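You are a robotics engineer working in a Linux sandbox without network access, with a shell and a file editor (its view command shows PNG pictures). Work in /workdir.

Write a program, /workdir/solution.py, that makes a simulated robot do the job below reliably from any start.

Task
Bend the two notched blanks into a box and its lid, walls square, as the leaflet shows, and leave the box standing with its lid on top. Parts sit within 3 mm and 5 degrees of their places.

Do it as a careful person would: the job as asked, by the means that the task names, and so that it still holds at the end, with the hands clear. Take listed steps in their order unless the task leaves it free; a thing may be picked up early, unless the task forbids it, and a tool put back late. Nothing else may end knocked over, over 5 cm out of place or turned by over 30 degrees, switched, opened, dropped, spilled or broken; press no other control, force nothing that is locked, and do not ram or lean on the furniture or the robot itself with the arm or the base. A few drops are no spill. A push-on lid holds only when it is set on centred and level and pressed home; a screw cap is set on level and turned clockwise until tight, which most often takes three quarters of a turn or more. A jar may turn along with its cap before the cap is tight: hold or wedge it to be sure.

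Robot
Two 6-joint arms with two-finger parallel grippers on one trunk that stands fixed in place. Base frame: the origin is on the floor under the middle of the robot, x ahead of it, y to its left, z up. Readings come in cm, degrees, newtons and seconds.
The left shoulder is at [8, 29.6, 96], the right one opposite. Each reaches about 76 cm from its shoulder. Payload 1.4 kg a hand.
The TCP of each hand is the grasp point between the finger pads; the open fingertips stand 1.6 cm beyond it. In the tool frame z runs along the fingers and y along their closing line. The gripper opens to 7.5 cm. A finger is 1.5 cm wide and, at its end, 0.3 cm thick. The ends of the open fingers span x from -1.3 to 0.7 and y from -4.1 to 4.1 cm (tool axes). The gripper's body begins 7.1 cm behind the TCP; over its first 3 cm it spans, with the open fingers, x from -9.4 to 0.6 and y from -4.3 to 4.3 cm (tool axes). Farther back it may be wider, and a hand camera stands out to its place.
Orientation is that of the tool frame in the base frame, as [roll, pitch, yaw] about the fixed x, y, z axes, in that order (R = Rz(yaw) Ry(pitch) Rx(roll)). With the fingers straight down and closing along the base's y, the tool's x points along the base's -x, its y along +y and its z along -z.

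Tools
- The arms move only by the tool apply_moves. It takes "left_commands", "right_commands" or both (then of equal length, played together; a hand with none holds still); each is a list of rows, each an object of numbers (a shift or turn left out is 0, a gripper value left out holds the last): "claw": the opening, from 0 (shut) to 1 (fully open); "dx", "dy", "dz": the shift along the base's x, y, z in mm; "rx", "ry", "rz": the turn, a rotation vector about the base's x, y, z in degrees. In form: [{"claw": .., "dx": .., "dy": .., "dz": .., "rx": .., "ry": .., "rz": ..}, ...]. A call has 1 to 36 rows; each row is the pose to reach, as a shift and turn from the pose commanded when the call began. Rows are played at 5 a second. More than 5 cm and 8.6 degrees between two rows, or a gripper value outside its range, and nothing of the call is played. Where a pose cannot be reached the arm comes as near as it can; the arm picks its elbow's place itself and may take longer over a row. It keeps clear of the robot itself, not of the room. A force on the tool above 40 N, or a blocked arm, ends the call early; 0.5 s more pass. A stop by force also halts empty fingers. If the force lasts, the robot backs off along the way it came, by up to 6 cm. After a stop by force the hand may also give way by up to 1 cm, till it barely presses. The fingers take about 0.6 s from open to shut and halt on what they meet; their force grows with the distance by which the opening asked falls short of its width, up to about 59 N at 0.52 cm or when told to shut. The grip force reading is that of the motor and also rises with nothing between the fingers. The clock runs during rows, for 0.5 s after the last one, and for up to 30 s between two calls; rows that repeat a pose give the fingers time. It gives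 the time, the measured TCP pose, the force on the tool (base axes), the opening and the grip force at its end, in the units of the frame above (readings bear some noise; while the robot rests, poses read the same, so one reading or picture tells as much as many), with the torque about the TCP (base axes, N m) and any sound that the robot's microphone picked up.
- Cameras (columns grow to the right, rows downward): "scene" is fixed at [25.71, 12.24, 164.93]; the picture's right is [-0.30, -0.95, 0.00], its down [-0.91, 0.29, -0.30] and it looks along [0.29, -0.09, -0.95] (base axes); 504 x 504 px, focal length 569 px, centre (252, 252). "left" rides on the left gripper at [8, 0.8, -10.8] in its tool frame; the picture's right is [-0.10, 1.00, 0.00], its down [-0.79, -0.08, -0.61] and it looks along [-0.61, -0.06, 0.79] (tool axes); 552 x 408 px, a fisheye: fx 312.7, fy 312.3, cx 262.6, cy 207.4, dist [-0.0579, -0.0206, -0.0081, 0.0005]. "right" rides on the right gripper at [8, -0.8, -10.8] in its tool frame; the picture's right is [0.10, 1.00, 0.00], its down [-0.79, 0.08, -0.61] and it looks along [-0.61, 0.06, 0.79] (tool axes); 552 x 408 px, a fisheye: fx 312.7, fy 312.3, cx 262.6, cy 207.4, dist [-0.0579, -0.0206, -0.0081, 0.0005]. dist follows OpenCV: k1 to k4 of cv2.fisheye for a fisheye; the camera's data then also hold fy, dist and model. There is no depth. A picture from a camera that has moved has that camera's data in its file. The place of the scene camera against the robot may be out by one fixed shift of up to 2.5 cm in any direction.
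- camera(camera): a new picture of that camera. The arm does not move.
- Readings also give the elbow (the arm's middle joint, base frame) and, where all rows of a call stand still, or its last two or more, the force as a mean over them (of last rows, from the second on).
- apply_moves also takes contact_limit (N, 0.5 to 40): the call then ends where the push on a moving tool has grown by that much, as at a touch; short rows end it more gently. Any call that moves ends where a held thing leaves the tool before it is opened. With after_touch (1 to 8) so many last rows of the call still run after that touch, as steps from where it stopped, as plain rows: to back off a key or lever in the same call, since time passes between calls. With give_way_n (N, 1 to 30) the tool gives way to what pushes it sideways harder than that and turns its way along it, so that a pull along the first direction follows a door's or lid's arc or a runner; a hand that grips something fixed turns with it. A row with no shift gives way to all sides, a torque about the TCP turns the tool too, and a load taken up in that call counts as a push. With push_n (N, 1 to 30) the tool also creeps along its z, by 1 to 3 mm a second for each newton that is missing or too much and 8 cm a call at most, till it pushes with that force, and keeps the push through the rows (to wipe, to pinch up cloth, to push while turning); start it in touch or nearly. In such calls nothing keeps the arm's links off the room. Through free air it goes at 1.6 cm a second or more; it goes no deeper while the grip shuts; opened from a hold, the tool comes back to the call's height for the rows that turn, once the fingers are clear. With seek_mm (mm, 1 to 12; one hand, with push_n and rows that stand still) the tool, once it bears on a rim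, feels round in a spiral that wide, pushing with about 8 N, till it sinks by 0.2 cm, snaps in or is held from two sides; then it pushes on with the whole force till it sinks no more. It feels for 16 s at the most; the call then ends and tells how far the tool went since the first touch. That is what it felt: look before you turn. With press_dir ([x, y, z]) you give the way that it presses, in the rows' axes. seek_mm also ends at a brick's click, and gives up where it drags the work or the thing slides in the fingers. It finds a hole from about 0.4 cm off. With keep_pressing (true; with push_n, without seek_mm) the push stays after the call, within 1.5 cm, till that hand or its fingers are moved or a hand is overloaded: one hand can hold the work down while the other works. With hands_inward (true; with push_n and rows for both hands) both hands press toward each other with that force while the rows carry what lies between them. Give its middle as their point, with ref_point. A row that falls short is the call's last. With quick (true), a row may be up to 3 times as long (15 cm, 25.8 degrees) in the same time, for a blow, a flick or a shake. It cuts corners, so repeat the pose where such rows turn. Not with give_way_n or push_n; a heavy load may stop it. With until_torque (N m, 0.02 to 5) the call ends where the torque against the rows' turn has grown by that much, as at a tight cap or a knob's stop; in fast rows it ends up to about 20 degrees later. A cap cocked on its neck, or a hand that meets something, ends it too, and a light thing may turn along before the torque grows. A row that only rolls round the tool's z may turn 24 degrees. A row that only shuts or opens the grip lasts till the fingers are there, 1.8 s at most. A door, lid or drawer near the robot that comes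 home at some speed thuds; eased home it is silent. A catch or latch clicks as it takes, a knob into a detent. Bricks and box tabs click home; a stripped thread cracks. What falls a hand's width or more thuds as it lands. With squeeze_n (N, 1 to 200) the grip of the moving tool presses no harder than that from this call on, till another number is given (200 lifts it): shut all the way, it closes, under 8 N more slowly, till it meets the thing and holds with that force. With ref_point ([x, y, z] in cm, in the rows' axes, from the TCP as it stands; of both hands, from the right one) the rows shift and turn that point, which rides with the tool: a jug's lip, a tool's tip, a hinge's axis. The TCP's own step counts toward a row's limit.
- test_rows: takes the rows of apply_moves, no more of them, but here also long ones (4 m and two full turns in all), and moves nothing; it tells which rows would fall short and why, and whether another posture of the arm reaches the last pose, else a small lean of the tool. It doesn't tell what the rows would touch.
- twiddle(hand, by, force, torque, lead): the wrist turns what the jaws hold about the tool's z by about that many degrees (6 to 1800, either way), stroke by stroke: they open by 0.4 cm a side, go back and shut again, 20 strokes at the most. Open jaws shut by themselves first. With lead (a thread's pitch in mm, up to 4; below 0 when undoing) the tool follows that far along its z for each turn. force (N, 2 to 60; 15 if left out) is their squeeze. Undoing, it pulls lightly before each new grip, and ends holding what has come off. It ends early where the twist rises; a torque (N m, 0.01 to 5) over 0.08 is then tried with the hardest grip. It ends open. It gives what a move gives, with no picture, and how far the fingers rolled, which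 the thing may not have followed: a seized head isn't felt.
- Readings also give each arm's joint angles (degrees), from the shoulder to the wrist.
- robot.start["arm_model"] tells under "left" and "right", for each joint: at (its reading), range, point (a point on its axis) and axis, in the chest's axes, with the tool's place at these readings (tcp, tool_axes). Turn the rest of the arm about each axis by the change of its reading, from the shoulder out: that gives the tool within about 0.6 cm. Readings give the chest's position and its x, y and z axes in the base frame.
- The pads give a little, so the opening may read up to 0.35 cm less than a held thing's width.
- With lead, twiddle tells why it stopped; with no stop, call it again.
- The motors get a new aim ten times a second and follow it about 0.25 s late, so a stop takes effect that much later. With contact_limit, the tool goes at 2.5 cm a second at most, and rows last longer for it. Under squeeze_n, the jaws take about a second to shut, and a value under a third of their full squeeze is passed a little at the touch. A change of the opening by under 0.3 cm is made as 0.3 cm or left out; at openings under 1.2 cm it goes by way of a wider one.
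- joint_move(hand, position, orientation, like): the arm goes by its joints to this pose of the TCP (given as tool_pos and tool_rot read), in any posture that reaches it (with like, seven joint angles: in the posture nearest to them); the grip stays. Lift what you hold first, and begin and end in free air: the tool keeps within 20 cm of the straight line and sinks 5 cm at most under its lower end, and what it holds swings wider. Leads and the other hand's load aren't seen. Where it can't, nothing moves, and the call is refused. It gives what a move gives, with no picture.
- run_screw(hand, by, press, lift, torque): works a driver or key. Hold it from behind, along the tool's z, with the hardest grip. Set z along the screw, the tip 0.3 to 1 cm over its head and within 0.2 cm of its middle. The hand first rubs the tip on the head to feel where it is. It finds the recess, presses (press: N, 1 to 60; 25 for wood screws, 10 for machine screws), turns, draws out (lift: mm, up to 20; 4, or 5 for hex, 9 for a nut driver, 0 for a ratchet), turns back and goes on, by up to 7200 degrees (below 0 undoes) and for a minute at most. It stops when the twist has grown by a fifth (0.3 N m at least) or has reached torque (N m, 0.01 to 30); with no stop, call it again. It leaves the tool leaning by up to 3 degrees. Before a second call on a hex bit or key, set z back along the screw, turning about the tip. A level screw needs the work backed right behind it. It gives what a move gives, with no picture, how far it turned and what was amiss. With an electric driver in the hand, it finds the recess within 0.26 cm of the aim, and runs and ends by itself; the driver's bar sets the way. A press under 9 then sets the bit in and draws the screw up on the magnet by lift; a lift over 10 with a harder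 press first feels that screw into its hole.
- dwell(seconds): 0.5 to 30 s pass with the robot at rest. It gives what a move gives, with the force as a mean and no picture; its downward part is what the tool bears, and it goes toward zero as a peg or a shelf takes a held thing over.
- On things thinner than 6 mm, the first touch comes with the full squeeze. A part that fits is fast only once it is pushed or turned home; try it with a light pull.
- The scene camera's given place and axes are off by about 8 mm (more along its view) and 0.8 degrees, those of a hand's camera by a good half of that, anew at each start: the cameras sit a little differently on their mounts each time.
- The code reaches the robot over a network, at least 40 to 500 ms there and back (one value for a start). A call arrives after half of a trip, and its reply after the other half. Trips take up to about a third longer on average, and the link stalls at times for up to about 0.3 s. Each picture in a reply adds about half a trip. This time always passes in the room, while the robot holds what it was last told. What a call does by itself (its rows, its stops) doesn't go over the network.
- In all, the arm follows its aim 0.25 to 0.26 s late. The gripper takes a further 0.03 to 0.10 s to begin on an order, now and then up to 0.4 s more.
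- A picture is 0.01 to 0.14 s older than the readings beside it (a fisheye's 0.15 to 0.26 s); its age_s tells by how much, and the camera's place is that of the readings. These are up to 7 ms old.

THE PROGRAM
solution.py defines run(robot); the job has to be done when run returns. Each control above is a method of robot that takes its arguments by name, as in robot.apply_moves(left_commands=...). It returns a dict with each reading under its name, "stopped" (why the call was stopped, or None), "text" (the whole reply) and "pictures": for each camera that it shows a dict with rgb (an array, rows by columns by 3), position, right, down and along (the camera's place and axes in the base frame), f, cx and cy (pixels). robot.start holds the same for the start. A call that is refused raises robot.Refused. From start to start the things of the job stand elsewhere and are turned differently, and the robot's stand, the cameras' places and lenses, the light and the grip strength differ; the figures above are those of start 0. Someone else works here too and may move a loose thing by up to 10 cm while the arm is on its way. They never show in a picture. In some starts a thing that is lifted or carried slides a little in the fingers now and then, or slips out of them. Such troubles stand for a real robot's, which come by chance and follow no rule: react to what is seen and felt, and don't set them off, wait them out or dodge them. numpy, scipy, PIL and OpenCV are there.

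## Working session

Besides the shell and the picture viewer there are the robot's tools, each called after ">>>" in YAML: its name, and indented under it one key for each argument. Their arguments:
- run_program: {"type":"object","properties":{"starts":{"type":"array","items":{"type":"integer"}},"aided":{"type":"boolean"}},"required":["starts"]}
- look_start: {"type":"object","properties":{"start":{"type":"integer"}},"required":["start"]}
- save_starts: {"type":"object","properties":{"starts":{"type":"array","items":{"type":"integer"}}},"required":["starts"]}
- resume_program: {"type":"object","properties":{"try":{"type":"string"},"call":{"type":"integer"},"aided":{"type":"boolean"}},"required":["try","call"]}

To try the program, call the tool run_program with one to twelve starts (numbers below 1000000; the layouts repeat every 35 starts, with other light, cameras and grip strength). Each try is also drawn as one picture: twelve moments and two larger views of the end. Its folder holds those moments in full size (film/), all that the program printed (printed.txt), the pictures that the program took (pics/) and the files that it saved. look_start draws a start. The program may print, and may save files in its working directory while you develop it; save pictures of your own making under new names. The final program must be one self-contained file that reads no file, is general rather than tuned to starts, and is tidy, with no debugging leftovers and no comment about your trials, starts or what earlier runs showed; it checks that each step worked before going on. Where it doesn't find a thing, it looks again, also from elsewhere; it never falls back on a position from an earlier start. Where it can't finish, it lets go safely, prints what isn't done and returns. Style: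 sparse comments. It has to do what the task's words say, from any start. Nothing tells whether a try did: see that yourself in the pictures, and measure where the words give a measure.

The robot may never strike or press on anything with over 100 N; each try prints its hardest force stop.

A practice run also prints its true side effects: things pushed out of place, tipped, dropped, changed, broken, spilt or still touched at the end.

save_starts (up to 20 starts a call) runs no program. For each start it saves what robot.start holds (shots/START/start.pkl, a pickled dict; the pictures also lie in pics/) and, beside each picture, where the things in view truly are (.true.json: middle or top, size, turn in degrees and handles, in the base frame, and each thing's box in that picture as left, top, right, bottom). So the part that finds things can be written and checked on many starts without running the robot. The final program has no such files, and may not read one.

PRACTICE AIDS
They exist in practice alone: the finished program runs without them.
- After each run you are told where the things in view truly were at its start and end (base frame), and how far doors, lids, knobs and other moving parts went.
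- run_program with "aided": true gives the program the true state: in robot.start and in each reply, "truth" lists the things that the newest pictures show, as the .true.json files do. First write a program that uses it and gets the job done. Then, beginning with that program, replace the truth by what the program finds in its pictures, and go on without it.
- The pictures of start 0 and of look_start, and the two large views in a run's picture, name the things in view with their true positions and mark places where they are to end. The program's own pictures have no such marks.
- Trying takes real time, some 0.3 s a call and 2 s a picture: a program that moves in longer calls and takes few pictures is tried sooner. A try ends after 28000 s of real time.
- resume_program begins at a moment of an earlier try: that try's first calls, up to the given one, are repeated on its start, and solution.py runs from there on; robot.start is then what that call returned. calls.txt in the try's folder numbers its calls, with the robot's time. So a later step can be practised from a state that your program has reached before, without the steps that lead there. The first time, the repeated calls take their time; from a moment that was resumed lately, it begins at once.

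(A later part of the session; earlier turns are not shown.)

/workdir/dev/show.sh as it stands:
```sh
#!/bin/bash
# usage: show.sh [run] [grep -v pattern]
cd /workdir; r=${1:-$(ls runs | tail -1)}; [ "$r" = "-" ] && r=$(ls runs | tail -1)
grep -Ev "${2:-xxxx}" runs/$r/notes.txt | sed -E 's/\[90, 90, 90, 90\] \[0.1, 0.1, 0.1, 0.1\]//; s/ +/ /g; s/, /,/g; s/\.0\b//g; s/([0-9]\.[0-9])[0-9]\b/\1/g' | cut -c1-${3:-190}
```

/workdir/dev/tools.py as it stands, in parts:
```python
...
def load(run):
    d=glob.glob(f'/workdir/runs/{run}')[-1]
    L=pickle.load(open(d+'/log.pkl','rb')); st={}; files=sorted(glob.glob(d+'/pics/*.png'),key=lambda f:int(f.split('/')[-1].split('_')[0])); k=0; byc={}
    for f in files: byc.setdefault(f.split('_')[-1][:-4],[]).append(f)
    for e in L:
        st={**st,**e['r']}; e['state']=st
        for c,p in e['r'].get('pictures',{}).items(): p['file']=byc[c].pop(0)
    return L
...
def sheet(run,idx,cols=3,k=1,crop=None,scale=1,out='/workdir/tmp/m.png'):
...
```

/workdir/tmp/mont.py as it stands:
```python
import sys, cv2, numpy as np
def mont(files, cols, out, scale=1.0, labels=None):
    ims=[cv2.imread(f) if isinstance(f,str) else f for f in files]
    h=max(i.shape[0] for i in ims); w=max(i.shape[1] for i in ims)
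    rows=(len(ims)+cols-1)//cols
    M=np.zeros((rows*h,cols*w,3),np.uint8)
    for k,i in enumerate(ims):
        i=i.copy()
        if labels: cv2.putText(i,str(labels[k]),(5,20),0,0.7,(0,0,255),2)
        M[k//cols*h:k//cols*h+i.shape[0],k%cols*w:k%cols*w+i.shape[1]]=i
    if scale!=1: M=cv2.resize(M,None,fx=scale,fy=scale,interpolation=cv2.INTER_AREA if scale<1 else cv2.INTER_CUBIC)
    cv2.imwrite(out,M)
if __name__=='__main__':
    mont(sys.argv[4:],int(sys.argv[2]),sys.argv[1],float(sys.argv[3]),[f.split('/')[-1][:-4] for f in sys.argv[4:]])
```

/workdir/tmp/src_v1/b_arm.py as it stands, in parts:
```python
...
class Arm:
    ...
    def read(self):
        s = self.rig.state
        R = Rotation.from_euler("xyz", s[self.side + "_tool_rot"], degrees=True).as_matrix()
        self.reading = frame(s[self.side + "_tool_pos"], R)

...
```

View /workdir/runs/028_start1/film.png

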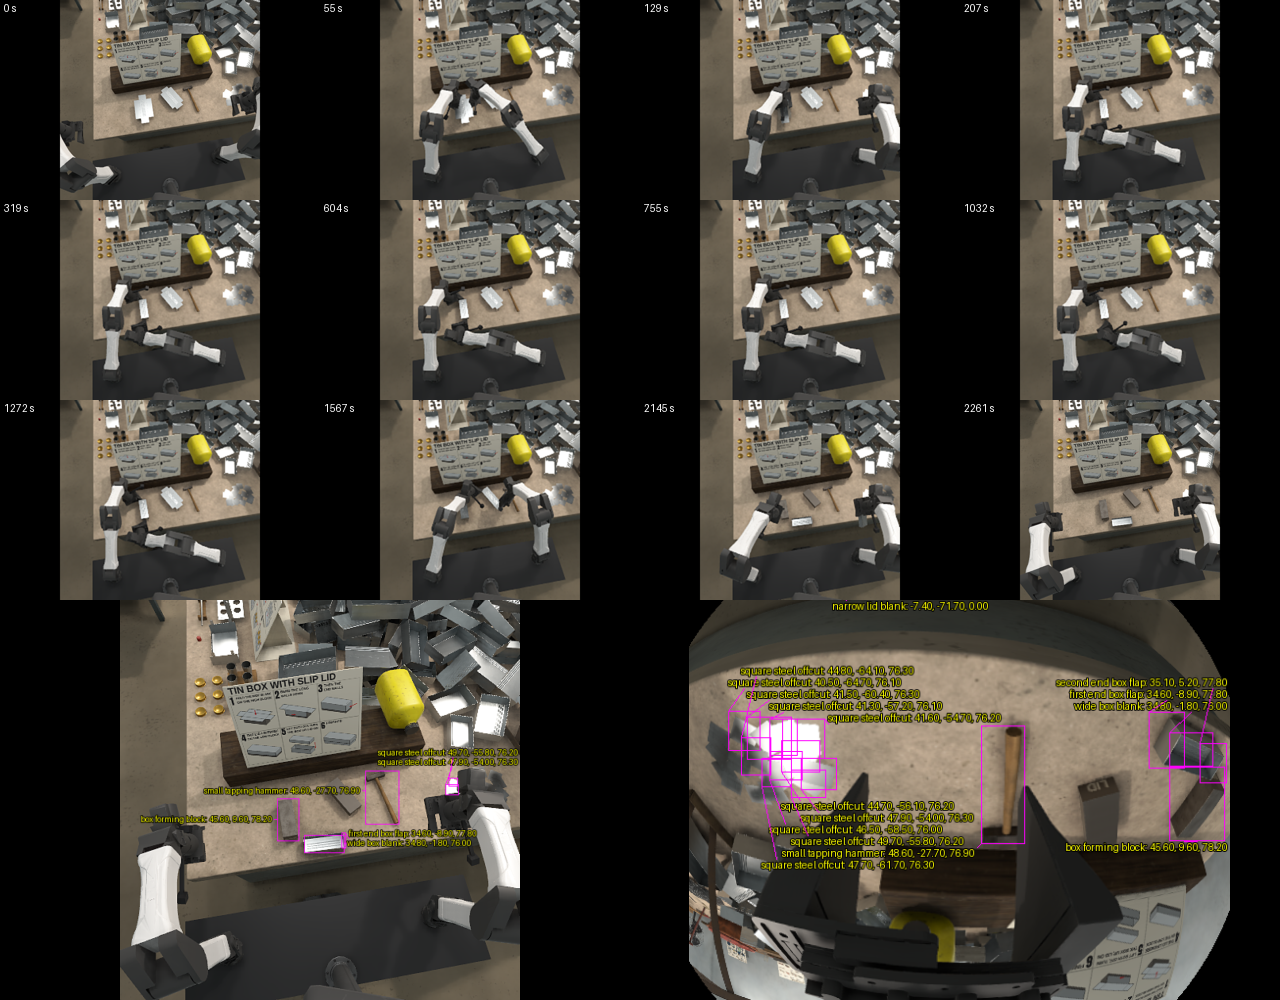

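```bash
cd /workdir; dev/show.sh 028_start1 "  see|cheapest|mount|baulk| at |home \[" 150 | awk -F'[][]' '$2>256' | grep -v "bent False" | cut -c1-150 | uniq -f1 | head -80
```

```text
[268] box [45.1 10.8 80.5] 1.4 [84. 90. 89. 92.]
[268] plan box [4.5 2. 5. ] 0 [-29.1,-7.2,94.7,0.1,2.9,-0.8] N 6/7 h 1.2/0.9 2 [-0.6,-19.5,93.8,0.3,2.9,-0.8] N 5/6 h 0.9/1
[417] TROUBLE the walls of the box did not bend | 
[429] box [44.8 10.9 80.5] 1.8 [85. 90. 89. 91.]
[429] plan box [4.8 1.9 3.4] 0 [-16.3,-8,92.7,0.2,3,0] N 6/8 h 1/0.8 2 [2.6,-8.4,92.7,0.5,2.8,0] N 5/6 h 1/1.1
[431] travel left 3.1 1 -0.0
[574] TROUBLE the walls of the box did not bend | 
[586] box [44.6 11.0 80.5] 2.6 [83. 90. 89. 91.]
[586] plan box [5. 2. 6.] 0 [-29.1,-16.8,91.8,0.2,2.9,0] N 6/6 h 1/0.6 2 [21.2,-2.4,99.6,0.5,2.8,0] N 5/6 h 1/1
[588] travel left 3.6 5 0.1
[730] TROUBLE the walls of the box did not bend | 
[742] box [44.6 11.0 80.5] 2.8 [84. 89. 89. 91.]
[742] plan box [5.2 1.9 2.8] 0 [-25.6,-13,94.9,0.3,2.9,0] N 6/7 h 1.2/0.8 2 [2.6,-8.4,92.7,0.5,2.8,0] N 5/6 h 1/1.1
[744] travel left 3.0 1 -0.0
[769] bent True [90. 89.3 90. 91.3] [0.1 0.4 0.1 0.4] [array([0.,0.,0.]),array([0.,0.,0.])]
[770] travel right 13.9 0 0.2
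[771] !! right hand out of reach,approached as far as the arm can row 4 (row 4: the arm would meet the other arm; short by 1.1 cm and 3 degrees)
[771] TROUBLE the right arm was stopped on its way | 
[772] !! right hand out of reach,approached as far as the arm can row 2 (row 2: the arm would meet the other arm; short by 1 cm and 1 degrees)
[783] box [44.5 11.1 80.5] 2.8 [89. 89. 89. 91.]
[791] formed box [88.8 89.5 89.1 91.3] 
[791] lid [ 50.9 -10.2 79.0] 30.3 [-0. 0. -0. 0.]
[791] plan lid [5.7 5.6 4.2] 1 [-18.9,4,7.7,0.2,1.7,0] N 23/30 h 0.6/0.7 3 [1.1,-16.3,-23.5,0,1.9,0] N 28/27 h 0.6/0.8
[892] STOPPED stopped in row 4 (left hand): the arm was blocked (arm near the other arm); the commanded pose is now the measured one
[918] bent True [0 56.9 0 60] [51 -12.3 79] 29 180 - [-0.0 57.4 -0.0 58.2] [0.2 0.4 0.2 0.4] [array([-0.0,-0.0,0. ]),array([0.,0.,0.])]
[928] first 0.6 6.0 [ 0.9 0.1 13.4] [0 62.1 0 63.7] [51 -12.3 79] 29 180 -
[932] squeezed 5.8 55.0 [-2.9 -1.3 8.2] [0 89.3 0 89] [51.2 -12.2 79] 29 180 -
[935] plan lid [6.8 3.1 8. ] 0 [-49.5,-16.1,3.8,0.2,2.1,1.9] N 13/14 h 0.7/0.7 2 [15.5,-3.9,-76,0.5,2.1,1.9] N 10/11 h 0.7/0.7
[1084] TROUBLE the walls of the lid did not bend [87.7 89.6 91.6 90.8] [45.6 9.6 80.5] 1 180 [45.6 9.6 78.2] | [36.8 89.4 36.4 89.1] [51.6 -12 79] 29 
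[1098] box [44.5 10.9 80.2] 2.8 [89. 90. 89. 91.]
[1098] lid [ 51. -10.4 78.7] 29.9 [38. 89. 38. 90.]
[1098] plan lid [7.5 3. 7. ] 0 [-52,-24,2.5,0.3,2.1,1.9] N 12/12 h 0.7/0.7 2 [12.1,-5.3,-74.8,0.5,2,1.9] N 10/11 h 0.8/0.9
[1161] bent True [89.8 89.4 92.8 89.1] [51.5 -12.1 79.1] 29 179 [51.5 -12 77.5] [90. 88.6 90. 90.0] [0.1 0.4 0.1 0.4] [array([0.,0.,0.]),array([0.,0.,
[1169] formed lid [89.9 88.6 90.6 90. ] [89.8 89.4 92.8 89.1] [51.5 -12.1 79.1] 29 179 [51.5 -12 77.5]
[1169] lid on? -5.1 0.7 [89.8 89.4 92.8 89.1] [51.5 -12.1 79.1] 29 179 [51.5 -12 77.5]
[1169] turn left [37.9 -4.8 87.0] [38. -4. 75.7] -105.0
[1178] grasp 545 16.1 [-0.3 0.1 0.3] [87.7 89.6 91.6 90.8] [45.6 9.6 80.5] 1 180 [45.6 9.6 78.2]
[1180] picked 0.0 [-0.2 -0.4 -1.7] [87.7 89.7 91.6 90.9] [45.4 9.7 86.3] 2 179 [45.6 9.6 78.2]
[1195] grasp 541 14.8 [ 0.1 0.1 -0.0] [87.7 90.7 91.6 91.1] [38.2 -5.7 86.9] -174 79 [45.6 9.6 78.2]
[1211] lowered True [1.2 1.4 8.1] [-0.0 0.0 -0.3 0.0 -0.0 -0.5]
[1214] set down [37.8 -4.3 75.3] -104.8 [87.7 91.1 91.6 91.1] [38.6 -6 76] -106 0 [45.6 9.6 78.2]
[1223] grasp 594 12.7 [1.4 0.5 0.9] [89.8 89.4 92.8 89.2] [51.4 -12 79.1] 29 180 [51.5 -12 77.5]
[1225] picked -0.0 [-1.0 -0.3 -1.4] [89.8 89.5 92.7 89.2] [51.5 -12 83.6] 29 180 [51.5 -12 77.5]
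[1229] over [True] 0.0 ] [45.2 -8.8 85.4] 71. ] [38.6 -6 76] -10
[1232] over [True,False] 0.2 ] [42.1 -8.7 83] 75. ] [38.6 -6 76] -10
[1235] over [True,False,False] 0.3 ] [39.6 -7.2 81.5] 72. ] [36.8 -4.2 76] -10
[1238] entry [-2. 1.0 -0.1 -0.4 -0.7 0.3] [ 4. -0. 19.] ] [39.6 -7.5 80.8] 70. ] [36.6 -4.2 76] -10
[1241] entry [-1.3 0.7 0.0 -0.3 -0.6 0.4] [3. 0. 9.] ] [39.8 -6.3 80.8] 71. ] [36.6 -3.5 76] -10
[1244] entry [-2.4 1.1 0.4 -0.4 -0.9 0.8] [ 4. -3. 18.] ] [39.7 -6.2 80.7] 71. ] [36.4 -3.4 76] -10
[1247] entry [-2.7 1.7 0.1 -0.4 -1.0 0.8] [-1. -5. 14.] ] [38.8 -5.9 80.7] 72. ] [35.4 -3.2 76] -10
[1250] entry [-1.0 1.0 0.1 -0.3 -0.3 -0.2] [-1. -2. 5.] ] [38.5 -5.2 79.9] 74. ] [34.4 -2.6 76] -92
[1253] home 0.9 [89.7 92.1 92.7 89.6] [38.6 -4.9 79.9] 74 145 [51.5 -12 77.5] [87.6 91 91.6 91.1] [34.6 -2.3 76] -92 0 [45.6 9.6 78.2]
[1255] home 1.0 [89.7 92.1 92.7 89.6] [39 -4.5 79.9] 75 144 [51.5 -12 77.5] [87.6 91 91.6 91.1] [34.9 -2 76] -92 0 [45.6 9.6 78.2]
[1257] home 1.0 [89.7 92.1 92.7 89.6] [38.9 -4.3 80] 74 145 [51.5 -12 77.5] [87.6 91 91.6 91.1] [34.9 -1.8 76] -92 0 [45.6 9.6 78.2]
[1259] home 1.0 [89.7 92.1 92.7 89.6] [38.8 -4.3 80] 75 145 [51.5 -12 77.5] [87.6 91 91.6 91] [34.9 -1.8 76] -92 0 [45.6 9.6 78.2]
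[1261] home 0.9 [89.7 92.1 92.7 89.6] [38.8 -4.3 80] 74 145 [51.5 -12 77.5] [87.6 91 91.6 91] [34.9 -1.8 76] -92 0 [45.6 9.6 78.2]
[1262] TROUBLE the lid does not go on [87.6 91 91.6 91] [34.8 -1.8 76] -92 0 [45.6 9.6 78.2] | [89.7 92.1 92.7 89.6] [38.8 -4.3 83.6] 74 144 [51.5 -12
[1276] box [34.0 -0.8 79.3 ] -90.6 [88. 91. 89. 90.]
[1276] lid [ 29.6 -35.5 97.5] 0.8 [90. 89. 91. 90.]
[1276] lid on? 14.6 23.5 [89.7 92.1 92.7 89.6] [29.2 -37.5 97.5] -1 136 -
[1276] TROUBLE no clear way to set the lid down [87.6 91 91.6 91] [34.8 -1.8 76] -92 0 [45.6 9.6 78.2] | [89.7 92.1 92.7 89.6] [29.2 -37.5 97.5] -1 13
[1283] box [34.2 -0.9 79.1] -90.6 [88. 91. 89. 90.]
[1283] lid [ 29.6 -35.5 97.5] 0.8 [90. 89. 91. 90.]
[1283] lid on? 14.7 23.5 [89.7 92.1 92.7 89.6] [29.2 -37.5 97.5] -1 136 -
[1283] TROUBLE no clear way to set the lid down [87.6 91 91.6 91] [34.8 -1.8 76] -92 0 [45.6 9.6 78.2] | [89.7 92.1 92.7 89.6] [29.2 -37.5 97.5] -1 13
[1290] box [34.2 -0.9 79.1] -90.5 [88. 91. 89. 90.]
[1290] lid [ 29.6 -35.5 97.5] 0.8 [90. 89. 91. 90.]
[1290] lid on? 14.8 23.6 [89.7 92.1 92.7 89.6] [29.2 -37.5 97.5] -1 136 -
[1290] TROUBLE no clear way to set the lid down [87.6 91 91.6 91] [34.8 -1.8 76] -92 0 [45.6 9.6 78.2] | [89.7 92.1 92.7 89.6] [29.2 -37.5 97.5] -1 13
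[1363] !! heard thud,thud
```

```bash
cd /workdir; dev/show.sh 028_start1 "  see|cheapest|mount|baulk|home \[" 125 | awk -F'[][]' '($2>791 && $2<1010)' | sed -E 's/\[5[0-9.]+ -1[0-9.]+ 7[0-9.]+\].*//; s/array//g' | head -70
```

```text
[811] l at 1.8 r 2.2 hold 0.5 [0.1 0. ] F [ 0. 0. 13.] | [-0. 1. -0. 1.]
[811] r at 1.5 r 1.8 hold 0.5 [0.1 0. ] F [ 1. -3. 17.] | [0 0.1 0 0.1] 
[814] l at 0.6 r 2.2 hold -0.0 [0.1 0. ] F [ 6. -1. 23.] | [-0. 2. -0. 1.]
[814] r at 2.0 r 1.8 hold 0.5 [0.1 0. ] F [ 8. 1. 27.] | [0 0.2 0 0.3] 
[817] bent False [-0.0 0.6 -0.0 2.0] [0.2 0.5 0.2 0.5] [([-0.0,-0.0,0. ]),([0.,0.,0.])]
[837] l at 1.9 r 2.1 hold 0.6 [-0. 0.1] F [-1. -0. 15.] | [-0. 2. -0. 1.]
[837] r at 1.5 r 1.8 hold 0.6 [0. 0.] F [ 1. 0. 17.] | [0 0.4 0 0.5] 
[840] l at 0.3 r 2.1 hold 0.0 [0. 0.1] F [ 7. -1. 23.] | [-0. 2. -0. 1.]
[840] r at 1.8 r 1.8 hold 0.6 [0. 0.] F [ 7. 1. 26.] | [0 0.5 0 0.6] 
[843] bent False [0 0.6 0 0.7] 
[861] l at 2.1 r 2.1 hold 0.6 [-0. 0.1] F [ 2. 2. 13.] | [-0. 2. -0. 1.]
[861] r at 1.4 r 1.8 hold 0.6 [-0. 0.] F [ 1. -1. 18.] | [0 0.6 0 0.8] 
[864] l at 1.4 r 2.1 hold 0.6 [-0. 0.1] F [ 8. -0. 23.] | [-0. 2. -0. 1.]
[864] r at 2.0 r 1.8 hold 0.6 [-0. 0.] F [ 7. 1. 26.] | [0 0.8 0 1] 
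[867] l at 1.8 r 2.1 hold 0.6 [-0. 0.1] F [ 8. -1. 26.] | [-0. 3. -0. 2.]
[867] r at 2.4 r 1.8 hold 0.6 [-0. 0.] F [ 7. 2. 27.] | [0 1.7 0 1.1] 
[870] l at 9.7 r 2.1 hold 0.6 [-0.1 0.1] F [ 6. 0. 27.] | [-0. 10. -0. 10.]
[870] r at 11.3 r 1.5 hold 0.6 [-0. 0.] F [ 4. 2. 30.] | [0 9.8 0 10] 
[873] l at 16.2 r 2.1 hold 0.6 [-0.1 0.1] F [ 5. -0. 26.] | [-0. 17. -0. 21.]
[873] r at 22.1 r 1.5 hold 0.6 [-0.1 0. ] F [ 1. 2. 31.] | [0 16.7 0 20.2] 
[876] l at 24.2 r 1.5 hold 0.7 [-0.1 0.1] F [ 4. -1. 28.] | [-0. 23. -0. 25.]
[876] r at 26.5 r 1.5 hold 0.6 [-0.1 0. ] F [ 1. 1. 32.] | [0 23.5 0 25.1] 
[879] l at 30.2 r 1.5 hold 0.8 [-0.1 0.1] F [ 2. -2. 28.] | [-0. 25. -0. 32.]
[879] r at 35.6 r 1.6 hold 0.7 [-0.1 -0. ] F [-1. 2. 32.] | [0 30.2 0 33.5] 
[882] l at 32.2 r 1.5 hold 0.8 [-0.1 0.1] F [10. 0. 31.] | [-0. 26. -0. 42.]
[882] r at 41.3 r 1.5 hold 0.8 [-0.2 -0.1] F [-2. 1. 32.] | [0 32.7 0 45.9] 
[885] l at 35.7 r 1.5 hold 0.8 [-0.1 0.1] F [ 7. -2. 30.] | [-0. 31. -0. 42.]
[885] r at 42.3 r 1.4 hold 0.9 [-0.3 -0.2] F [-2. 0. 33.] | [0 36.9 0 51.9] 
[888] l at 42.6 r 1.5 hold 0.8 [-0.1 0.1] F [ 4. -2. 31.] | [-0. 42. -0. 43.]
[888] r at 44.4 r 1.4 hold 0.9 [-0.4 -0.2] F [-1. -1. 33.] | [0 46 0 55.2] 
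[891] l at 54.2 r 1.5 hold 0.8 [-0.2 0.1] F [ 2. -2. 31.] | [-0. 54. -0. 58.]
[891] r at 61.1 r 1.5 hold 1.0 [-0.3 0.1] F [-8. 1. 31.] | [0 55.2 0 58.8] 
[892] STOPPED stopped in row 4 (left hand): the arm was blocked (arm near the other arm); the commanded pose is now the measu
[895] bent False [0 56.8 0 59.9] 
[915] l at 57.4 r 1.4 hold 0.8 [-0.2 -0. ] F [-1. -2. 17.] | [-0. 56. -0. 59.]
[915] r at 58.2 r 1.8 hold 0.7 [0. 0.4] F [ 3. 0. 14.] | [0 56.8 0 60] 
[918] bent True [0 56.9 0 60] 
[928] first 0.6 6.0 [ 0.9 0.1 13.4] [0 62.1 0 63.7] 
[932] squeezed 5.8 55.0 [-2.9 -1.3 8.2] [0 89.3 0 89] 
[935] plan lid [6.8 3.1 8. ] 0 [-49.5,-16.1,3.8,0.2,2.1,1.9] N 13/14 h 0.7/0.7 2 [15.5,-3.9,-76,0.5,2.1,1.9] N 10/11 h 0.7/0.
[954] l at -0.6 r 1.5 hold 0.6 [0.1 0.1] F [-0. 0. 9.] | [-2. 89. 1. 90.]
[954] r at -0.6 r 2.1 hold 0.6 [ 0.1 -0. ] F [3. 1. 5.] | [0.1 89.4 0.1 89.1] 
[957] l at 0.7 r 1.4 hold 0.8 [-0.1 -0.1] F [ 2. 4. 14.] | [ 0. 89. 13. 90.]
[957] r at 11.4 r 1.5 hold 0.6 [ 0. -0.] F [-2. -0. 9.] | [0.4 89.4 13.2 89.1] 
[960] l at 0.1 r 1.4 hold 0.8 [-0.1 0. ] F [ 4. 2. 15.] | [-1. 89. 17. 90.]
[960] r at 14.1 r 1.5 hold 0.7 [ 0. -0.] F [-1. -0. 10.] | [0.6 89.4 16.8 89.1] 
[963] l at 4.0 r 1.3 hold 0.8 [-0.2 -0. ] F [ 3. 3. 17.] | [ 4. 89. 16. 90.]
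[963] r at 12.1 r 1.5 hold 0.6 [ 0. -0.] F [-0. -0. 8.] | [4.8 89.4 16.9 89.1] 
[966] l at 11.0 r 1.3 hold 0.8 [-0.2 -0. ] F [ 2. 2. 18.] | [ 8. 89. 20. 90.]
[966] r at 15.8 r 1.5 hold 0.7 [ 0. -0.] F [-1. -1. 10.] | [8.6 89.4 21 89.1] 
[969] l at 20.1 r 1.4 hold 0.8 [-0.2 -0. ] F [ 1. 2. 19.] | [16. 89. 29. 90.]
[969] r at 28.3 r 1.5 hold 0.7 [-0. -0.1] F [-1. -0. 10.] | [18.1 89.4 28.2 89.1] 
[972] l at 35.4 r 1.3 hold 0.9 [-0.3 0. ] F [-5. 6. 17.] | [34. 89. 35. 90.]
[972] r at 39.0 r 1.5 hold 0.7 [-0.1 -0.1] F [-2. -1. 9.] | [35.6 89.4 30.4 89.1] 
[975] l at 35.9 r 1.1 hold 1.0 [-0.6 0.1] F [-18. 22. 19.] | [35. 89. 43. 90.]
[975] r at 43.5 r 1.5 hold 0.7 [-0.1 -0.1] F [-1. -1. 9.] | [36.5 89.4 36.2 89.1] 
[976] STOPPED stopped in row 5 (left hand): the force on the tool passed its limit at 51 N (the readings are from after the s
[977] STOPPED stopped in row 4 (left hand): the force on the tool passed its limit at 51 N (the readings are from after the s
[978] bent False [36.8 89.4 36.2 89.1] 
[990] STOPPED stopped in row 3 (left hand): the force on the tool passed its limit at 50 N (the readings are from after the s
[992] STOPPED stopped in row 3 (left hand): the force on the tool passed its limit at 52 N (the readings are from after the s
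[997] STOPPED stopped in row 5 (left hand): the force on the tool passed its limit at 44 N (the readings are from after the s
[1000] l at 30.9 r 1.4 hold -1.0 [-0.2 -0.7] F [-24. 18. 15.] | [31. 89. 44. 90.]
[1000] r at 61.8 r 1.5 hold 1.0 [-0.3 -0.3] F [-0. 1. 4.] | [36.8 89.4 36.3 89.1] 
[1003] bent False [36.8 89.4 36.3 89.1] 
```

```bash
cd /workdir; dev/show.sh 028_start1 "mount|baulk|home \[" 165 | awk -F'[][]' '($2>1214 && $2<1237) || ($2>1261 && $2<1277)' | cut -c1-130; python3 - <<'E'
exec(open('/workdir/dev/tools.py').read())
L=load('028_start1'); idx=[i for i in range(1215,1237) if L[i]['name']=='camera']; print(idx)
sheet(L,idx[-9:],3,scale=.75)
E
```

```text
[1216] see r lid 70 127 chi 5 [-0.2,0.4,0.4,-0.1,0.2,-0.1] [90,89,91,90]
[1223] grasp 594 12.7 [1.4 0.5 0.9] [89.8 89.4 92.8 89.2] [51.4 -12 79.1] 29 180 [51.5 -12 77.5]
[1225] see r lid 89 148 chi 1 [0.1,0.1,-0.1,-0,-0.2,-0] [90,89,91,90]
[1225] picked -0.0 [-1.0 -0.3 -1.4] [89.8 89.5 92.7 89.2] [51.5 -12 83.6] 29 180 [51.5 -12 77.5]
[1228] see r lid 71 120 chi 1 [-0.4,0.2,0.2,0,-0.1,0.1] [90,90,91,90]
[1228] see r lid 77 59 chi 3 [-3.2,1.4,0.9,0.2,-0,1.3] [90,89,91,90]
[1229] see r box 79 144 chi 4 [0.5,0.2,-0.4,-0.2,-0,0.1] [88,91,89,90]
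[1229] over [True] 0.0 ] [45.2 -8.8 85.4] 71. ] [38.6 -6 76] -10
[1231] see r lid 82 67 chi 8 [-0.7,0.7,0.1,-0.2,-0.2,0.6] [90,89,91,90]
[1232] see r box 0 0 chi 0 [0,0,0,0,0,0] [88,91,89,90]
[1232] over [True,False] 0.2 ] [42.1 -8.7 83] 75. ] [38.6 -6 76] -10
[1234] see r lid 90 65 chi 5 [0.2,-0.3,0.3,-0.2,-0.4,0.3] [90,89,91,90]
[1235] see r box 0 0 chi 0 [0,0,0,0,0,0] [88,91,89,90]
[1235] over [True,False,False] 0.3 ] [39.6 -7.2 81.5] 72. ] [36.8 -4.2 76] -10
[1262] TROUBLE the lid does not go on [87.6 91 91.6 91] [34.8 -1.8 76] -92 0 [45.6 9.6 78.2] | [89.7 92.1 92.7 89.6] [38.8 -4.3 83
[1266] see l box 22 71 chi 1 [-0.1,0.1,-0.4,0.2,0.3,0.1] [88,92,89,89]
[1268] see l box 20 67 chi 1 [-0.2,0.1,-1.5,0,0.1,0] [88,91,89,90]
[1268] see l box 68 155 chi 4 [-12,-6.4,-1.4,0.3,-0.5,-1.8] [88,91,89,90]
[1270] see l box 34 111 chi 12 [0.5,0,3.6,-1.4,0.8,-0.3] [89,91,89,89]
[1270] see l box 76 245 chi 0 [0.7,0.8,-0.6,0.2,-0.1,0] [88,91,89,90]
[1272] see l box 10 14 chi 1 [-0.1,-0,2,0.2,-0.3,0] [88,91,89,90]
[1272] see l box 62 127 chi 31 [-11.4,-23,-5.6,6.5,-1.9,-5.5] [88,91,89,90]
[1274] see l box 24 66 chi 3 [-0.2,-0.2,-0,0.3,0.6,0.3] [88,92,89,89]
[1274] see l box 80 216 chi 0 [-0.4,1,-1.2,0.1,-0.2,-0.1] [88,91,89,90]
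[1276] see l box 87 47 chi 5 [1.3,0.4,0.4,-0.4,0.1,-0.1] [88,91,89,90]
[1276] box [34.0 -0.8 79.3 ] -90.6 [88. 91. 89. 90.]
[1276] lid [ 29.6 -35.5 97.5] 0.8 [90. 89. 91. 90.]
[1276] lid on? 14.6 23.5 [89.7 92.1 92.7 89.6] [29.2 -37.5 97.5] -1 136 -
[1276] TROUBLE no clear way to set the lid down [87.6 91 91.6 91] [34.8 -1.8 76] -92 0 [45.6 9.6 78.2] | [89.7 92.1 92.7 89.6] [29
[1216, 1225, 1228, 1229, 1231, 1232, 1234, 1235]
```

View /workdir/tmp/m.png

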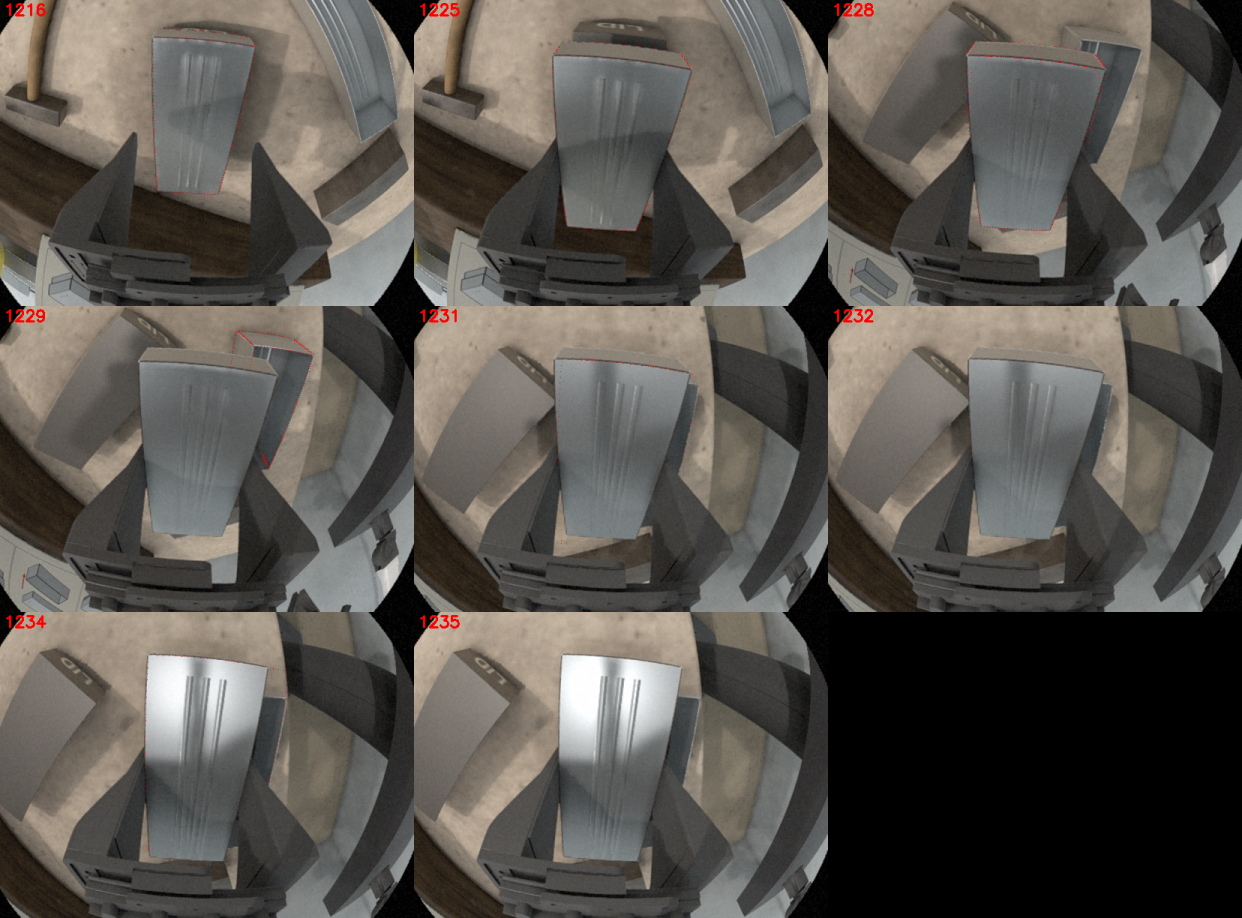

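```bash
cd /workdir; python3 - <<'E'
exec(open('/workdir/dev/tools.py').read())
L=load('028_start1')
for i in range(1221,1240):
    e=L[i]; T={t['name']:t for t in e['r'].get('truth',[])}; b=T.get('narrow lid blank',{}); s=e['state']
    print(i,e['name'][:5],len(e['kw'].get('right_commands',[])),s['right_tool_pos'],s['right_tool_rot'],s['right_finger_gap'],s['right_finger_force'],b.get('centre'),b.get('yaw'),b.get('tilt'))
print(b)
E
```

```text
1221 apply 6 [50.67, -12.09, 79.27] [-178.0, 7.1, -149.4] 7.49 0.0 [51.5, -12.1, 79.1] 29.0 179
1222 apply 3 [50.68, -12.13, 79.06] [-178.1, 7.0, -149.4] 7.49 0.0 [51.5, -12.1, 79.1] 29.0 179
1223 apply 6 [50.78, -12.2, 78.92] [-177.9, 7.3, -149.5] 5.94 12.7 [51.4, -12.0, 79.1] 29.0 180
1224 apply 14 [50.84, -12.21, 83.43] [-177.8, 7.2, -149.4] 5.94 13.5 [51.5, -12.0, 83.6] 29.0 180
1225 camer 0 [50.84, -12.21, 83.43] [-177.8, 7.2, -149.4] 5.94 13.5 [51.5, -12.0, 83.6] 29.0 180
1226 apply 6 [50.75, -12.22, 83.38] [-177.8, 7.1, -149.4] 5.91 21.7 [51.4, -12.1, 83.5] 29.0 180
1227 apply 13 [44.97, -9.29, 85.1] [169.9, 10.9, -108.0] 5.91 21.7 [45.2, -8.8, 85.3] 71.0 168
1228 camer 0 [44.97, -9.29, 85.1] [169.9, 10.9, -108.0] 5.91 21.7 [45.2, -8.8, 85.3] 71.0 168
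1229 camer 0 [44.97, -9.29, 85.1] [169.9, 10.9, -108.0] 5.91 21.7 [45.2, -8.8, 85.4] 71.0 168
1230 apply 7 [41.86, -9.34, 83.13] [170.5, -7.0, -104.1] 5.91 21.8 [42.1, -8.7, 83.0] 75.0 164
1231 camer 0 [41.86, -9.34, 83.13] [170.5, -7.0, -104.1] 5.91 21.8 [42.1, -8.7, 83.0] 75.0 164
1232 camer 0 [41.86, -9.34, 83.13] [170.5, -7.0, -104.1] 5.91 21.8 [42.1, -8.7, 83.0] 75.0 164
1233 apply 6 [39.39, -7.56, 81.57] [171.2, -7.2, -104.3] 5.91 20.9 [39.6, -7.2, 81.5] 72.0 170
1234 camer 0 [39.39, -7.56, 81.57] [171.2, -7.2, -104.3] 5.91 20.9 [39.6, -7.2, 81.5] 72.0 170
1235 camer 0 [39.39, -7.56, 81.57] [171.2, -7.2, -104.3] 5.91 20.9 [39.6, -7.2, 81.5] 72.0 170
1236 apply 7 [39.37, -7.44, 81.12] [170.5, -8.0, -104.2] 5.91 21.8 [39.6, -7.2, 81.3] 72.0 168
1237 apply 3 [39.11, -7.52, 80.18] [170.4, -9.0, -104.6] 6.07 23.1 [39.6, -7.4, 80.9] 70.0 159
1238 apply 3 [39.01, -7.52, 79.89] [170.3, -9.0, -104.7] 6.11 25.4 [39.6, -7.5, 80.8] 70.0 156
1239 apply 7 [39.32, -6.53, 80.17] [170.2, -9.2, -104.2] 6.11 25.2 [39.8, -6.4, 80.8] 71.0 156
{'name': 'narrow lid blank', 'centre': [39.8, -6.4, 80.8], 'size': [14.4, 5.8, 0.1], 'yaw': 71.0, 'tilt': 156, 'foot_top_z': [79.2, 82.5]}
```

```bash
cd /workdir; dev/show.sh 028_start8 "cheapest|mount|baulk|home \[" 125 | sed -E 's/array//g' | awk '/formed box/{f=1} f' | head -75 | cut -c1-120
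```

```text
[133] formed box [90.5 91.4 89.4 89.8] 
[133] lid [49.5 -7. 78.7] -12.6 [-0. 0. 0. 0.]
[133] plan lid [6. 4. 2.9] 1 [-14.7,-20.8,6.2,0.3,1.7,-2.2] N 28/30 h 0.7/0.7 3 [3.7,-4.9,9.6,0.8,1.9,-2.2] N 27/27 h 0.
[138] see l lid 98 153 chi 9 [-0.2,0,0.2,0.4,0,0.4] [0,0,0,0]
[139] see r lid 100 145 chi 6 [-0.1,0.5,-0.2,-0.3,-0.2,-0.1] [0,0,0,0]
[142] see l lid 100 150 chi 2 [0.1,0,-0,0,0.1,0] [0,0,0,0]
[143] see r lid 96 125 chi 3 [0,0.1,-0,-0,-0.1,-0] [0,0,0,0]
[154] see l lid 100 123 chi 3 [0.1,0,-0.2,-0.2,-0.3,-0.1] [0,4,0,0]
[155] see r lid 100 110 chi 1 [0.2,0.3,0.4,-0.1,0.1,-0.1] [0,1,0,0]
[155] l at 0.7 r 1.8 hold 0.5 [ 0.1 -0.2] F [ 0. 0. 18.] | [-0. 1. 0. 0.]
[155] r at -0.0 r 1.9 hold 0.7 [ 0.1 -0.2] F [ 1. 2. 18.] | [0 0.1 0 0.1] [49.3 -8 79] -14 180 [49.3 -8 77.5]
[157] see l lid 100 128 chi 3 [-0.2,-0.3,-0.1,-0.2,-0.3,-0.3] [0,15,0,12]
[158] see r lid 100 115 chi 3 [0.2,0.2,0.3,-0.2,0.2,-0.1] [0,8,0,12]
[158] l at 3.8 r 1.9 hold 0.5 [ 0.1 -0.2] F [ 6. 1. 26.] | [-0. 8. 0. 12.]
[158] r at 11.2 r 1.9 hold 0.7 [ 0.1 -0.2] F [ 1. -1. 24.] | [0 6.2 0 11.7] [49.3 -8 79] -14 180 [49.3 -8 77.5]
[160] see l lid 96 117 chi 0 [0.2,0,-0.1,-0,0,0] [0,17,0,19]
[161] see r lid 99 107 chi 1 [-0.3,0.4,-0.2,0.1,-0,-0.1] [0,19,0,19]
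[161] l at 18.6 r 1.5 hold 0.6 [ 0. -0.2] F [ 1. -1. 27.] | [-0. 19. 0. 19.]
[161] r at 18.5 r 1.8 hold 0.7 [ 0. -0.1] F [ 0. -1. 24.] | [0 20.1 0 18.9] [49.3 -8 79] -14 180 [49.3 -8 77.5]
[163] see l lid 98 172 chi 2 [-0.1,-0.6,0.1,0,-0.2,0.1] [0,24,0,30]
[164] see r lid 92 194 chi 4 [0.7,-0.6,-0.1,-0.2,0.2,-0.1] [0,30,0,30]
[164] l at 28.2 r 1.5 hold 0.6 [-0. -0.2] F [ 2. -1. 28.] | [-0. 30. 0. 30.]
[164] r at 24.3 r 1.9 hold 0.7 [ 0.1 -0.2] F [ 3. -1. 23.] | [0 28.7 0 28.6] [49.3 -8 79] -14 180 [49.3 -8 77.5]
[166] see l lid 96 218 chi 1 [0.4,-0.3,0.1,0.1,0,0.1] [0,33,0,30]
[167] see r lid 98 152 chi 1 [-0.3,-0.4,-0.4,-0.1,-0.1,-0] [0,33,0,29]
[167] l at 34.7 r 1.5 hold 0.6 [-0. -0.3] F [ 1. -1. 28.] | [-0. 33. 0. 29.]
[167] r at 37.2 r 1.8 hold 0.8 [-0. -0.2] F [ 1. -1. 23.] | [0 33.3 0 37.2] [49.3 -8 79] -14 180 [49.3 -8 77.5]
[169] see l lid 95 215 chi 5 [0.1,-0.1,-0,-0,-0.1,-0.1] [0,35,0,29]
[170] see r lid 76 113 chi 1 [-0.1,0.2,0.2,-0,-0.3,0] [0,35,0,29]
[170] l at 34.9 r 1.5 hold 0.6 [-0. -0.2] F [ 6. 2. 29.] | [-0. 35. -0. 29.]
[170] r at 54.6 r 1.7 hold 0.9 [-0.1 -0.1] F [-2. -2. 23.] | [0 34.7 0 44.1] [49.3 -8 79] -14 180 [49.3 -8 77.5]
[172] see l lid 96 214 chi 12 [0.2,-0.1,-0,-0,-0.1,-0] [0,42,0,28]
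[173] see r lid 70 102 chi 2 [-0.2,0.2,0.3,-0.1,-0.3,0.1] [0,42,0,28]
[173] l at 43.0 r 1.5 hold 0.6 [-0.1 -0.3] F [ 3. 2. 31.] | [-0. 42. 0. 28.]
[173] r at 53.2 r 1.8 hold 0.8 [-0.1 -0.1] F [ 0. 0. 20.] | [0 41.1 0 44.2] [49.3 -8 79] -14 180 [49.3 -8 77.5]
[175] see l lid 100 170 chi 0 [0.2,-0,0.2,0,0,0] [0,53,0,57]
[176] see r lid 98 60 chi 2 [-0.3,0.2,0.3,0,0.5,-0.2] [0,53,0,58]
[176] l at 56.1 r 1.6 hold 0.7 [-0.1 -0.3] F [-1. 0. 31.] | [-0. 53. -0. 58.]
[176] r at 49.6 r 1.9 hold 0.7 [ 0.1 -0.1] F [ 3. 2. 23.] | [0 51 0 44.3] [49.3 -8 79] -14 180 [49.3 -8 77.5]
[178] see l lid 87 147 chi 0 [0.2,-0.1,0.1,0,-0,-0.1] [0,59,0,57]
[179] see r lid 88 129 chi 1 [0.6,-0.3,-0.3,-0,0.1,-0.1] [0,59,0,54]
[179] l at 62.4 r 1.6 hold 0.7 [-0.1 -0.3] F [-1. 1. 30.] | [-0. 59. -0. 54.]
[179] r at 52.2 r 1.9 hold 0.7 [ 0. -0.1] F [ 6. 1. 24.] | [0 58 0 58.5] [49.3 -8 79] -14 180 [49.3 -8 77.5]
[181] see l lid 86 145 chi 0 [-0.1,-0.1,0,0,-0,0] [0,59,0,65]
[182] see r lid 90 132 chi 0 [0.1,-0.1,-0.1,0,0.1,-0.1] [0,59,0,65]
[182] l at 61.7 r 1.6 hold 0.7 [-0.1 -0.3] F [-0. -1. 29.] | [-0. 59. -0. 65.]
[182] r at 60.6 r 1.8 hold 0.8 [-0. -0.1] F [ 3. 1. 26.] | [0 58.2 0 68.2] [49.4 -8 79] -14 180 [49.3 -8 77.5]
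[185] bent True [0 58.2 0 68.3] [49.4 -8 79] -14 180 [49.3 -8 77.5] [-0.1 61.7 -0.0 60.6] [0.2 0.4 0.2 0.4] [([0.,0.,0.]
[188] see r lid 80 240 chi 2 [0,0.3,0.4,0.1,0,-0] [0,59,0,66]
[195] first 0.4 6.2 [ 0.8 -0.7 7.5] [0 64.7 0 89.8] [49.3 -8 79.1] -14 178 [49.3 -8 77.5]
[199] squeezed 5.7 53.8 [2.4 0.6 2.0] [0 73.4 0 103.7] [49.4 -8 79.8] -14 164 [49.3 -8 77.5]
[202] see r lid 87 151 chi 0 [0,-0.1,-0.4,-0,-0,0] [0,90,0,90]
[202] plan lid [2.9 5. 3.8] 2 [-4,-16.6,-89.3,0.4,1.6,-1.9] N 11/13 h 0.7/0.8 0 [45.1,-6.7,-6.3,0.1,2,-1.9] N 14/15 h 0.
[206] see l lid 60 151 chi 19 [0.1,-0.9,0.6,0.4,-0.3,0.5] [0,89,0,90]
[207] see r lid 63 75 chi 21 [0.5,-0.5,-0.2,-0.2,-0.6,0.1] [0,90,0,89]
[210] see l lid 58 143 chi 12 [-0,-1.1,0.7,0.5,-0.4,0.5] [0,89,0,90]
[211] see r lid 62 73 chi 11 [0.2,0.3,0.1,-0.3,-0.8,0.4] [0,90,0,88]
[211] TROUBLE lost sight of the lid [90.5 91.3 91 90] [48.4 12 80.5] -14 180 [48.4 12 78.2] | [0 73.4 0 103.5] [49.4 -8 
[219] see l box 82 199 chi 1 [0,0.4,-0.5,-0.2,-0.1,-0.1] [91,91,89,90]
[219] see r box 98 293 chi 2 [-0.2,0.3,0.4,0,0.1,-0.3] [91,91,89,90]
[219] see r lid 65 97 chi 1 [-0,0,0.9,0.6,-0.3,0] [0,90,0,90]
[219] see l lid 56 150 chi 0 [-0.1,-0,0.3,0.2,0,0] [0,90,0,90]
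[223] see l box 95 178 chi 3 [-0.1,0.1,0.1,0,-0.2,-0.1] [91,91,89,90]
[223] see r box 97 288 chi 3 [-0,0.3,0.3,-0.2,0.2,-0.1] [91,91,89,90]
[223] see r lid 49 118 chi 1 [-0.1,-0.1,-0.1,0.2,-0.2,0] [0,90,0,90]
[223] see r lid 51 124 chi 6 [0.1,-0.1,-1.6,-4,-0.2,2.3] [0,90,0,90]
[223] see l lid 63 169 chi 0 [-0.1,0,0.6,0.2,-0.1,0] [0,90,0,90]
[223] see l lid 28 55 chi 1 [0,-0.1,3.1,-0.6,0.4,-0.5] [0,89,0,90]
[227] see l box 78 143 chi 2 [0.5,0,0,-0,0.2,-0.2] [91,91,89,90]
[227] see r box 96 249 chi 1 [-0.3,0.2,-0.1,0,-0.1,-0.3] [91,91,89,90]
[227] see r lid 52 110 chi 38 [0.1,0.1,2.4,-0.6,-0.3,-0] [78,35,75,84]
[227] see r lid 69 71 chi 10 [-0,0.1,-1.4,2.3,1.6,-1.7] [54,86,-12,90]
[227] see l lid 62 166 chi 1 [-0.1,-0,0.8,0.1,0.1,0] [-11,92,-10,90]
[227] see l lid 62 157 chi 23 [-0.1,-0.3,0,-1.8,6,3.3] [-7,118,9,35]
[231] see l box 88 254 chi 2 [0.1,0.3,-0.2,-0.1,-0,-0.2] [91,91,89,90]
```

```bash
cd /workdir; dev/show.sh 028_start6 "  see| at |cheapest|mount|baulk|home \[" 170 | sed -E 's/array//g; s/\[0.[0-9] 0.[0-9] 0.[0-9] 0.[0-9]\].*//' | head -50 | cut -c1-150
```

```text
[14] box [41.9 7.6 80.0] -14.8 [-0. 0. 0. -0.]
[14] plan box [3.1 3.4 4. ] 1 [-16.9,-6.2,3.8,0.4,2.8,2.2] N 17/18 h 1/1.1 3 [6.7,-21.7,145.2,0.8,3.3,2.2] N 18/17 h 1.3/1.2
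[54] bent True [0 56.9 0 46.1] [42.4 7.9 80.4] -15 180 [42.4 8 78.2] [-0.0 56.9 -0.0 57.0] 
[62] first 1.0 5.4 [-0.2 0.5 14.0] [0 87.4 0 87.7] [42.4 7.9 80.4] -15 180 [42.4 8 78.2]
[66] squeezed 5.3 53.4 [0.2 0.1 0.3] [0 90.8 0 91] [42.5 7.9 80.5] -15 180 [42.4 8 78.2]
[69] plan box [2.3 3.5 4.4] 2 [-22,10.8,-102.6,0.7,2.9,-0.8] N 7/7 h 0.9/1 0 [32.6,3.5,91.8,0.1,2.8,-0.8] N 7/9 h 0.9/2.5
[118] bent True [91.2 90.5 90.3 90.8] [42.4 8 80.5] -15 179 [42.4 8 78.2] [90. 90.4 90. 89.9] 
[127] formed box [90.9 90.5 89.3 90. ] [91.2 90.5 90.3 90.8] [42.4 8 80.5] -15 179 [42.4 8 78.2]
[127] lid [47.6 -4.6 78.9] -11.5 [ 0. -0. -0. -0.]
[127] plan lid [5.8 4.6 3.4] 1 [-4.7,-14.4,35.5,-0.2,2.1,-2.2] N 26/24 h 0.5/0.9 3 [8.9,-3.4,4.5,0.7,2.1,-2.2] N 23/25 h 0.5/0.6
[175] bent True [0 62.2 0 59.8] [48 -4.2 79.9] -12 178 [48.3 -4.7 77.5] [-0.0 62.8 -0.0 62.0] 
[187] first 0.3 5.9 [-0.7 -1.0 6.5] [0 88.3 0 89] [47.6 -4.5 79] -12 180 -
[191] squeezed 5.8 53.3 [1.8 0.8 2.7] [0 90.1 0 89.5] [47.6 -4.5 79.1] -12 179 -
[194] plan lid [3. 9.2 4.4] 2 [-17.8,-3.8,-101.3,0.4,1.7,-1.9] N 12/12 h 0.8/0.7 0 [38.3,-10.6,84.1,0.1,2,-1.9] N 11/13 h 0.4/1.9
[244] bent False [66.7 90.2 77.3 89.5] [48.3 -4.7 79] -12 180 [48.3 -4.7 77.5] [67.0 90.1 76.5 89.2] 
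[271] bent False [74.5 90.0 85.4 89.1] 
[298] bent True [82.5 90.1 92.6 89.5] [48.1 -4.6 79.4] -12 178 [48.2 -4.7 77.5] [90. 89.9 90. 88.9] 
[306] formed lid [89.6 90. 89.9 88.9] [82.5 90.1 92.6 89.5] [48.1 -4.6 79.4] -12 178 [48.2 -4.7 77.5]
[306] lid on? -4.8 0.2 [82.5 90.1 92.6 89.5] [48.1 -4.6 79.4] -12 178 [48.2 -4.7 77.5]
[306] turn right [34.3 23.8 89.8] [40. 24. 75.9] 0.0
[316] grasp 541 13.9 [-0.0 -0.5 0. ] [91.2 90.6 90.3 90.8] [42.4 7.9 80.5] -15 180 [42.4 8 78.2]
[318] picked 1.7 [ 5.7 0.6 -5.4 ] [90.2 90.6 90.3 90.8] [43.4 7.7 85.2] -16 166 [42.4 8 78.2]
[320] picked 1.3 [ 5.3 -1.6 -6.3] [88.6 90.6 90.3 90.9] [43.9 7.5 86.1] -16 159 [42.4 8 78.2]
[322] picked 0.8 [ 2.4 2.7 -1.8] [88.2 90.7 90.3 90.9] [43.8 7.5 87] -15 156 [42.4 8 78.2]
[324] TROUBLE the box does not come free [88.2 90.7 90.3 91.1] [39.3 2.3 78.7] -15 91 [42.4 8 78.2] | [82.5 90.1 92.5 89.5] [48.2 -4.7 79] -12 180 [48
[333] box [38.5 2.3 78.7] -14.3 [91. 90. 89. 91.]
[333] lid [47.5 -4.4 79.0] -11.8 [90. 90. 90. 89.]
[333] lid on? -3.3 0.2 [82.5 90.1 92.5 89.5] [48.2 -4.7 79] -12 180 [48.2 -4.7 77.5]
[347] TROUBLE the box lies on its side [88.2 90.7 90.3 91.1] [38.4 -0.1 78.7] 8 91 [42.4 8 78.2] | [82.5 90.1 92.4 89.5] [48.2 -4.7 79] -12 180 [48.2 
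[357] box [37.6 0.1 78.7] 9.0 [90. 90. 90. 92.]
[357] lid [47.4 -4.4 79.0] -11.9 [89. 90. 90. 88.]
[357] lid on? -3.3 0.3 [82.5 90.1 92.4 89.5] [48.2 -4.7 79] -12 180 [48.2 -4.7 77.5]
[371] TROUBLE the box lies on its side [88.2 90.7 90.3 91.1] [30.9 4.8 78.7] -19 91 [42.4 8 78.2] | [82.5 90.1 92.4 89.5] [48.2 -4.7 79] -12 180 [48.2
[381] box [30.1 4.9 78.8 ] -18.6 [90. 90. 90. 92.]
[381] lid [47.4 -4.4 79.0] -11.9 [89. 90. 90. 88.]
[381] lid on? -3.3 0.3 [82.5 90.1 92.4 89.5] [48.2 -4.7 79] -12 180 [48.2 -4.7 77.5]
[395] TROUBLE the box lies on its side [88.2 90.7 90.3 91.1] [29.5 -0.1 78.7] -12 91 [42.4 8 78.2] | [82.5 90.1 92.4 89.5] [48.2 -4.7 79] -12 180 [48.
[405] box [28.8 -0.0 78.8] -11.9 [90. 90. 90. 92.]
[405] lid [47.5 -4.4 79. ] -11.9 [89. 90. 90. 88.]
[405] lid on? -3.4 0.4 [82.5 90.1 92.4 89.5] [48.2 -4.7 79] -12 180 [48.2 -4.7 77.5]
[419] TROUBLE the box lies on its side [88.2 90.7 90.3 91.1] [30.6 4.6 78.7] -14 91 [42.4 8 78.2] | [82.5 90.1 92.4 89.5] [48.2 -4.7 79] -12 180 [48.2
[429] box [29.9 4.7 78.8] -13.8 [90. 90. 90. 92.]
[429] lid [47.5 -4.4 79. ] -12.0 [89. 90. 90. 88.]
[429] lid on? -3.4 0.4 [82.5 90.1 92.4 89.5] [48.2 -4.7 79] -12 180 [48.2 -4.7 77.5]
[443] TROUBLE the box lies on its side [88.2 90.7 90.3 91.1] [29.4 -0.4 78.7] -14 91 [42.4 8 78.2] | [82.5 90.1 92.4 89.5] [48.2 -4.7 79] -12 180 [48.
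[453] box [28.8 -0.2 78.8] -13.7 [90. 90. 90. 92.]
[453] lid [47.5 -4.4 79.0] -11.9 [89. 90. 90. 88.]
[453] lid on? -3.4 0.4 [82.5 90.1 92.4 89.5] [48.2 -4.7 79] -12 180 [48.2 -4.7 77.5]
[467] TROUBLE the box lies on its side [88.2 90.7 90.3 91.1] [30.7 4.4 78.7] -13 91 [42.4 8 78.2] | [82.5 90.1 92.4 89.5] [48.2 -4.7 79] -12 180 [48.2
[477] box [30. 4.5 78.8] -12.0 [90. 90. 90. 92.]
```

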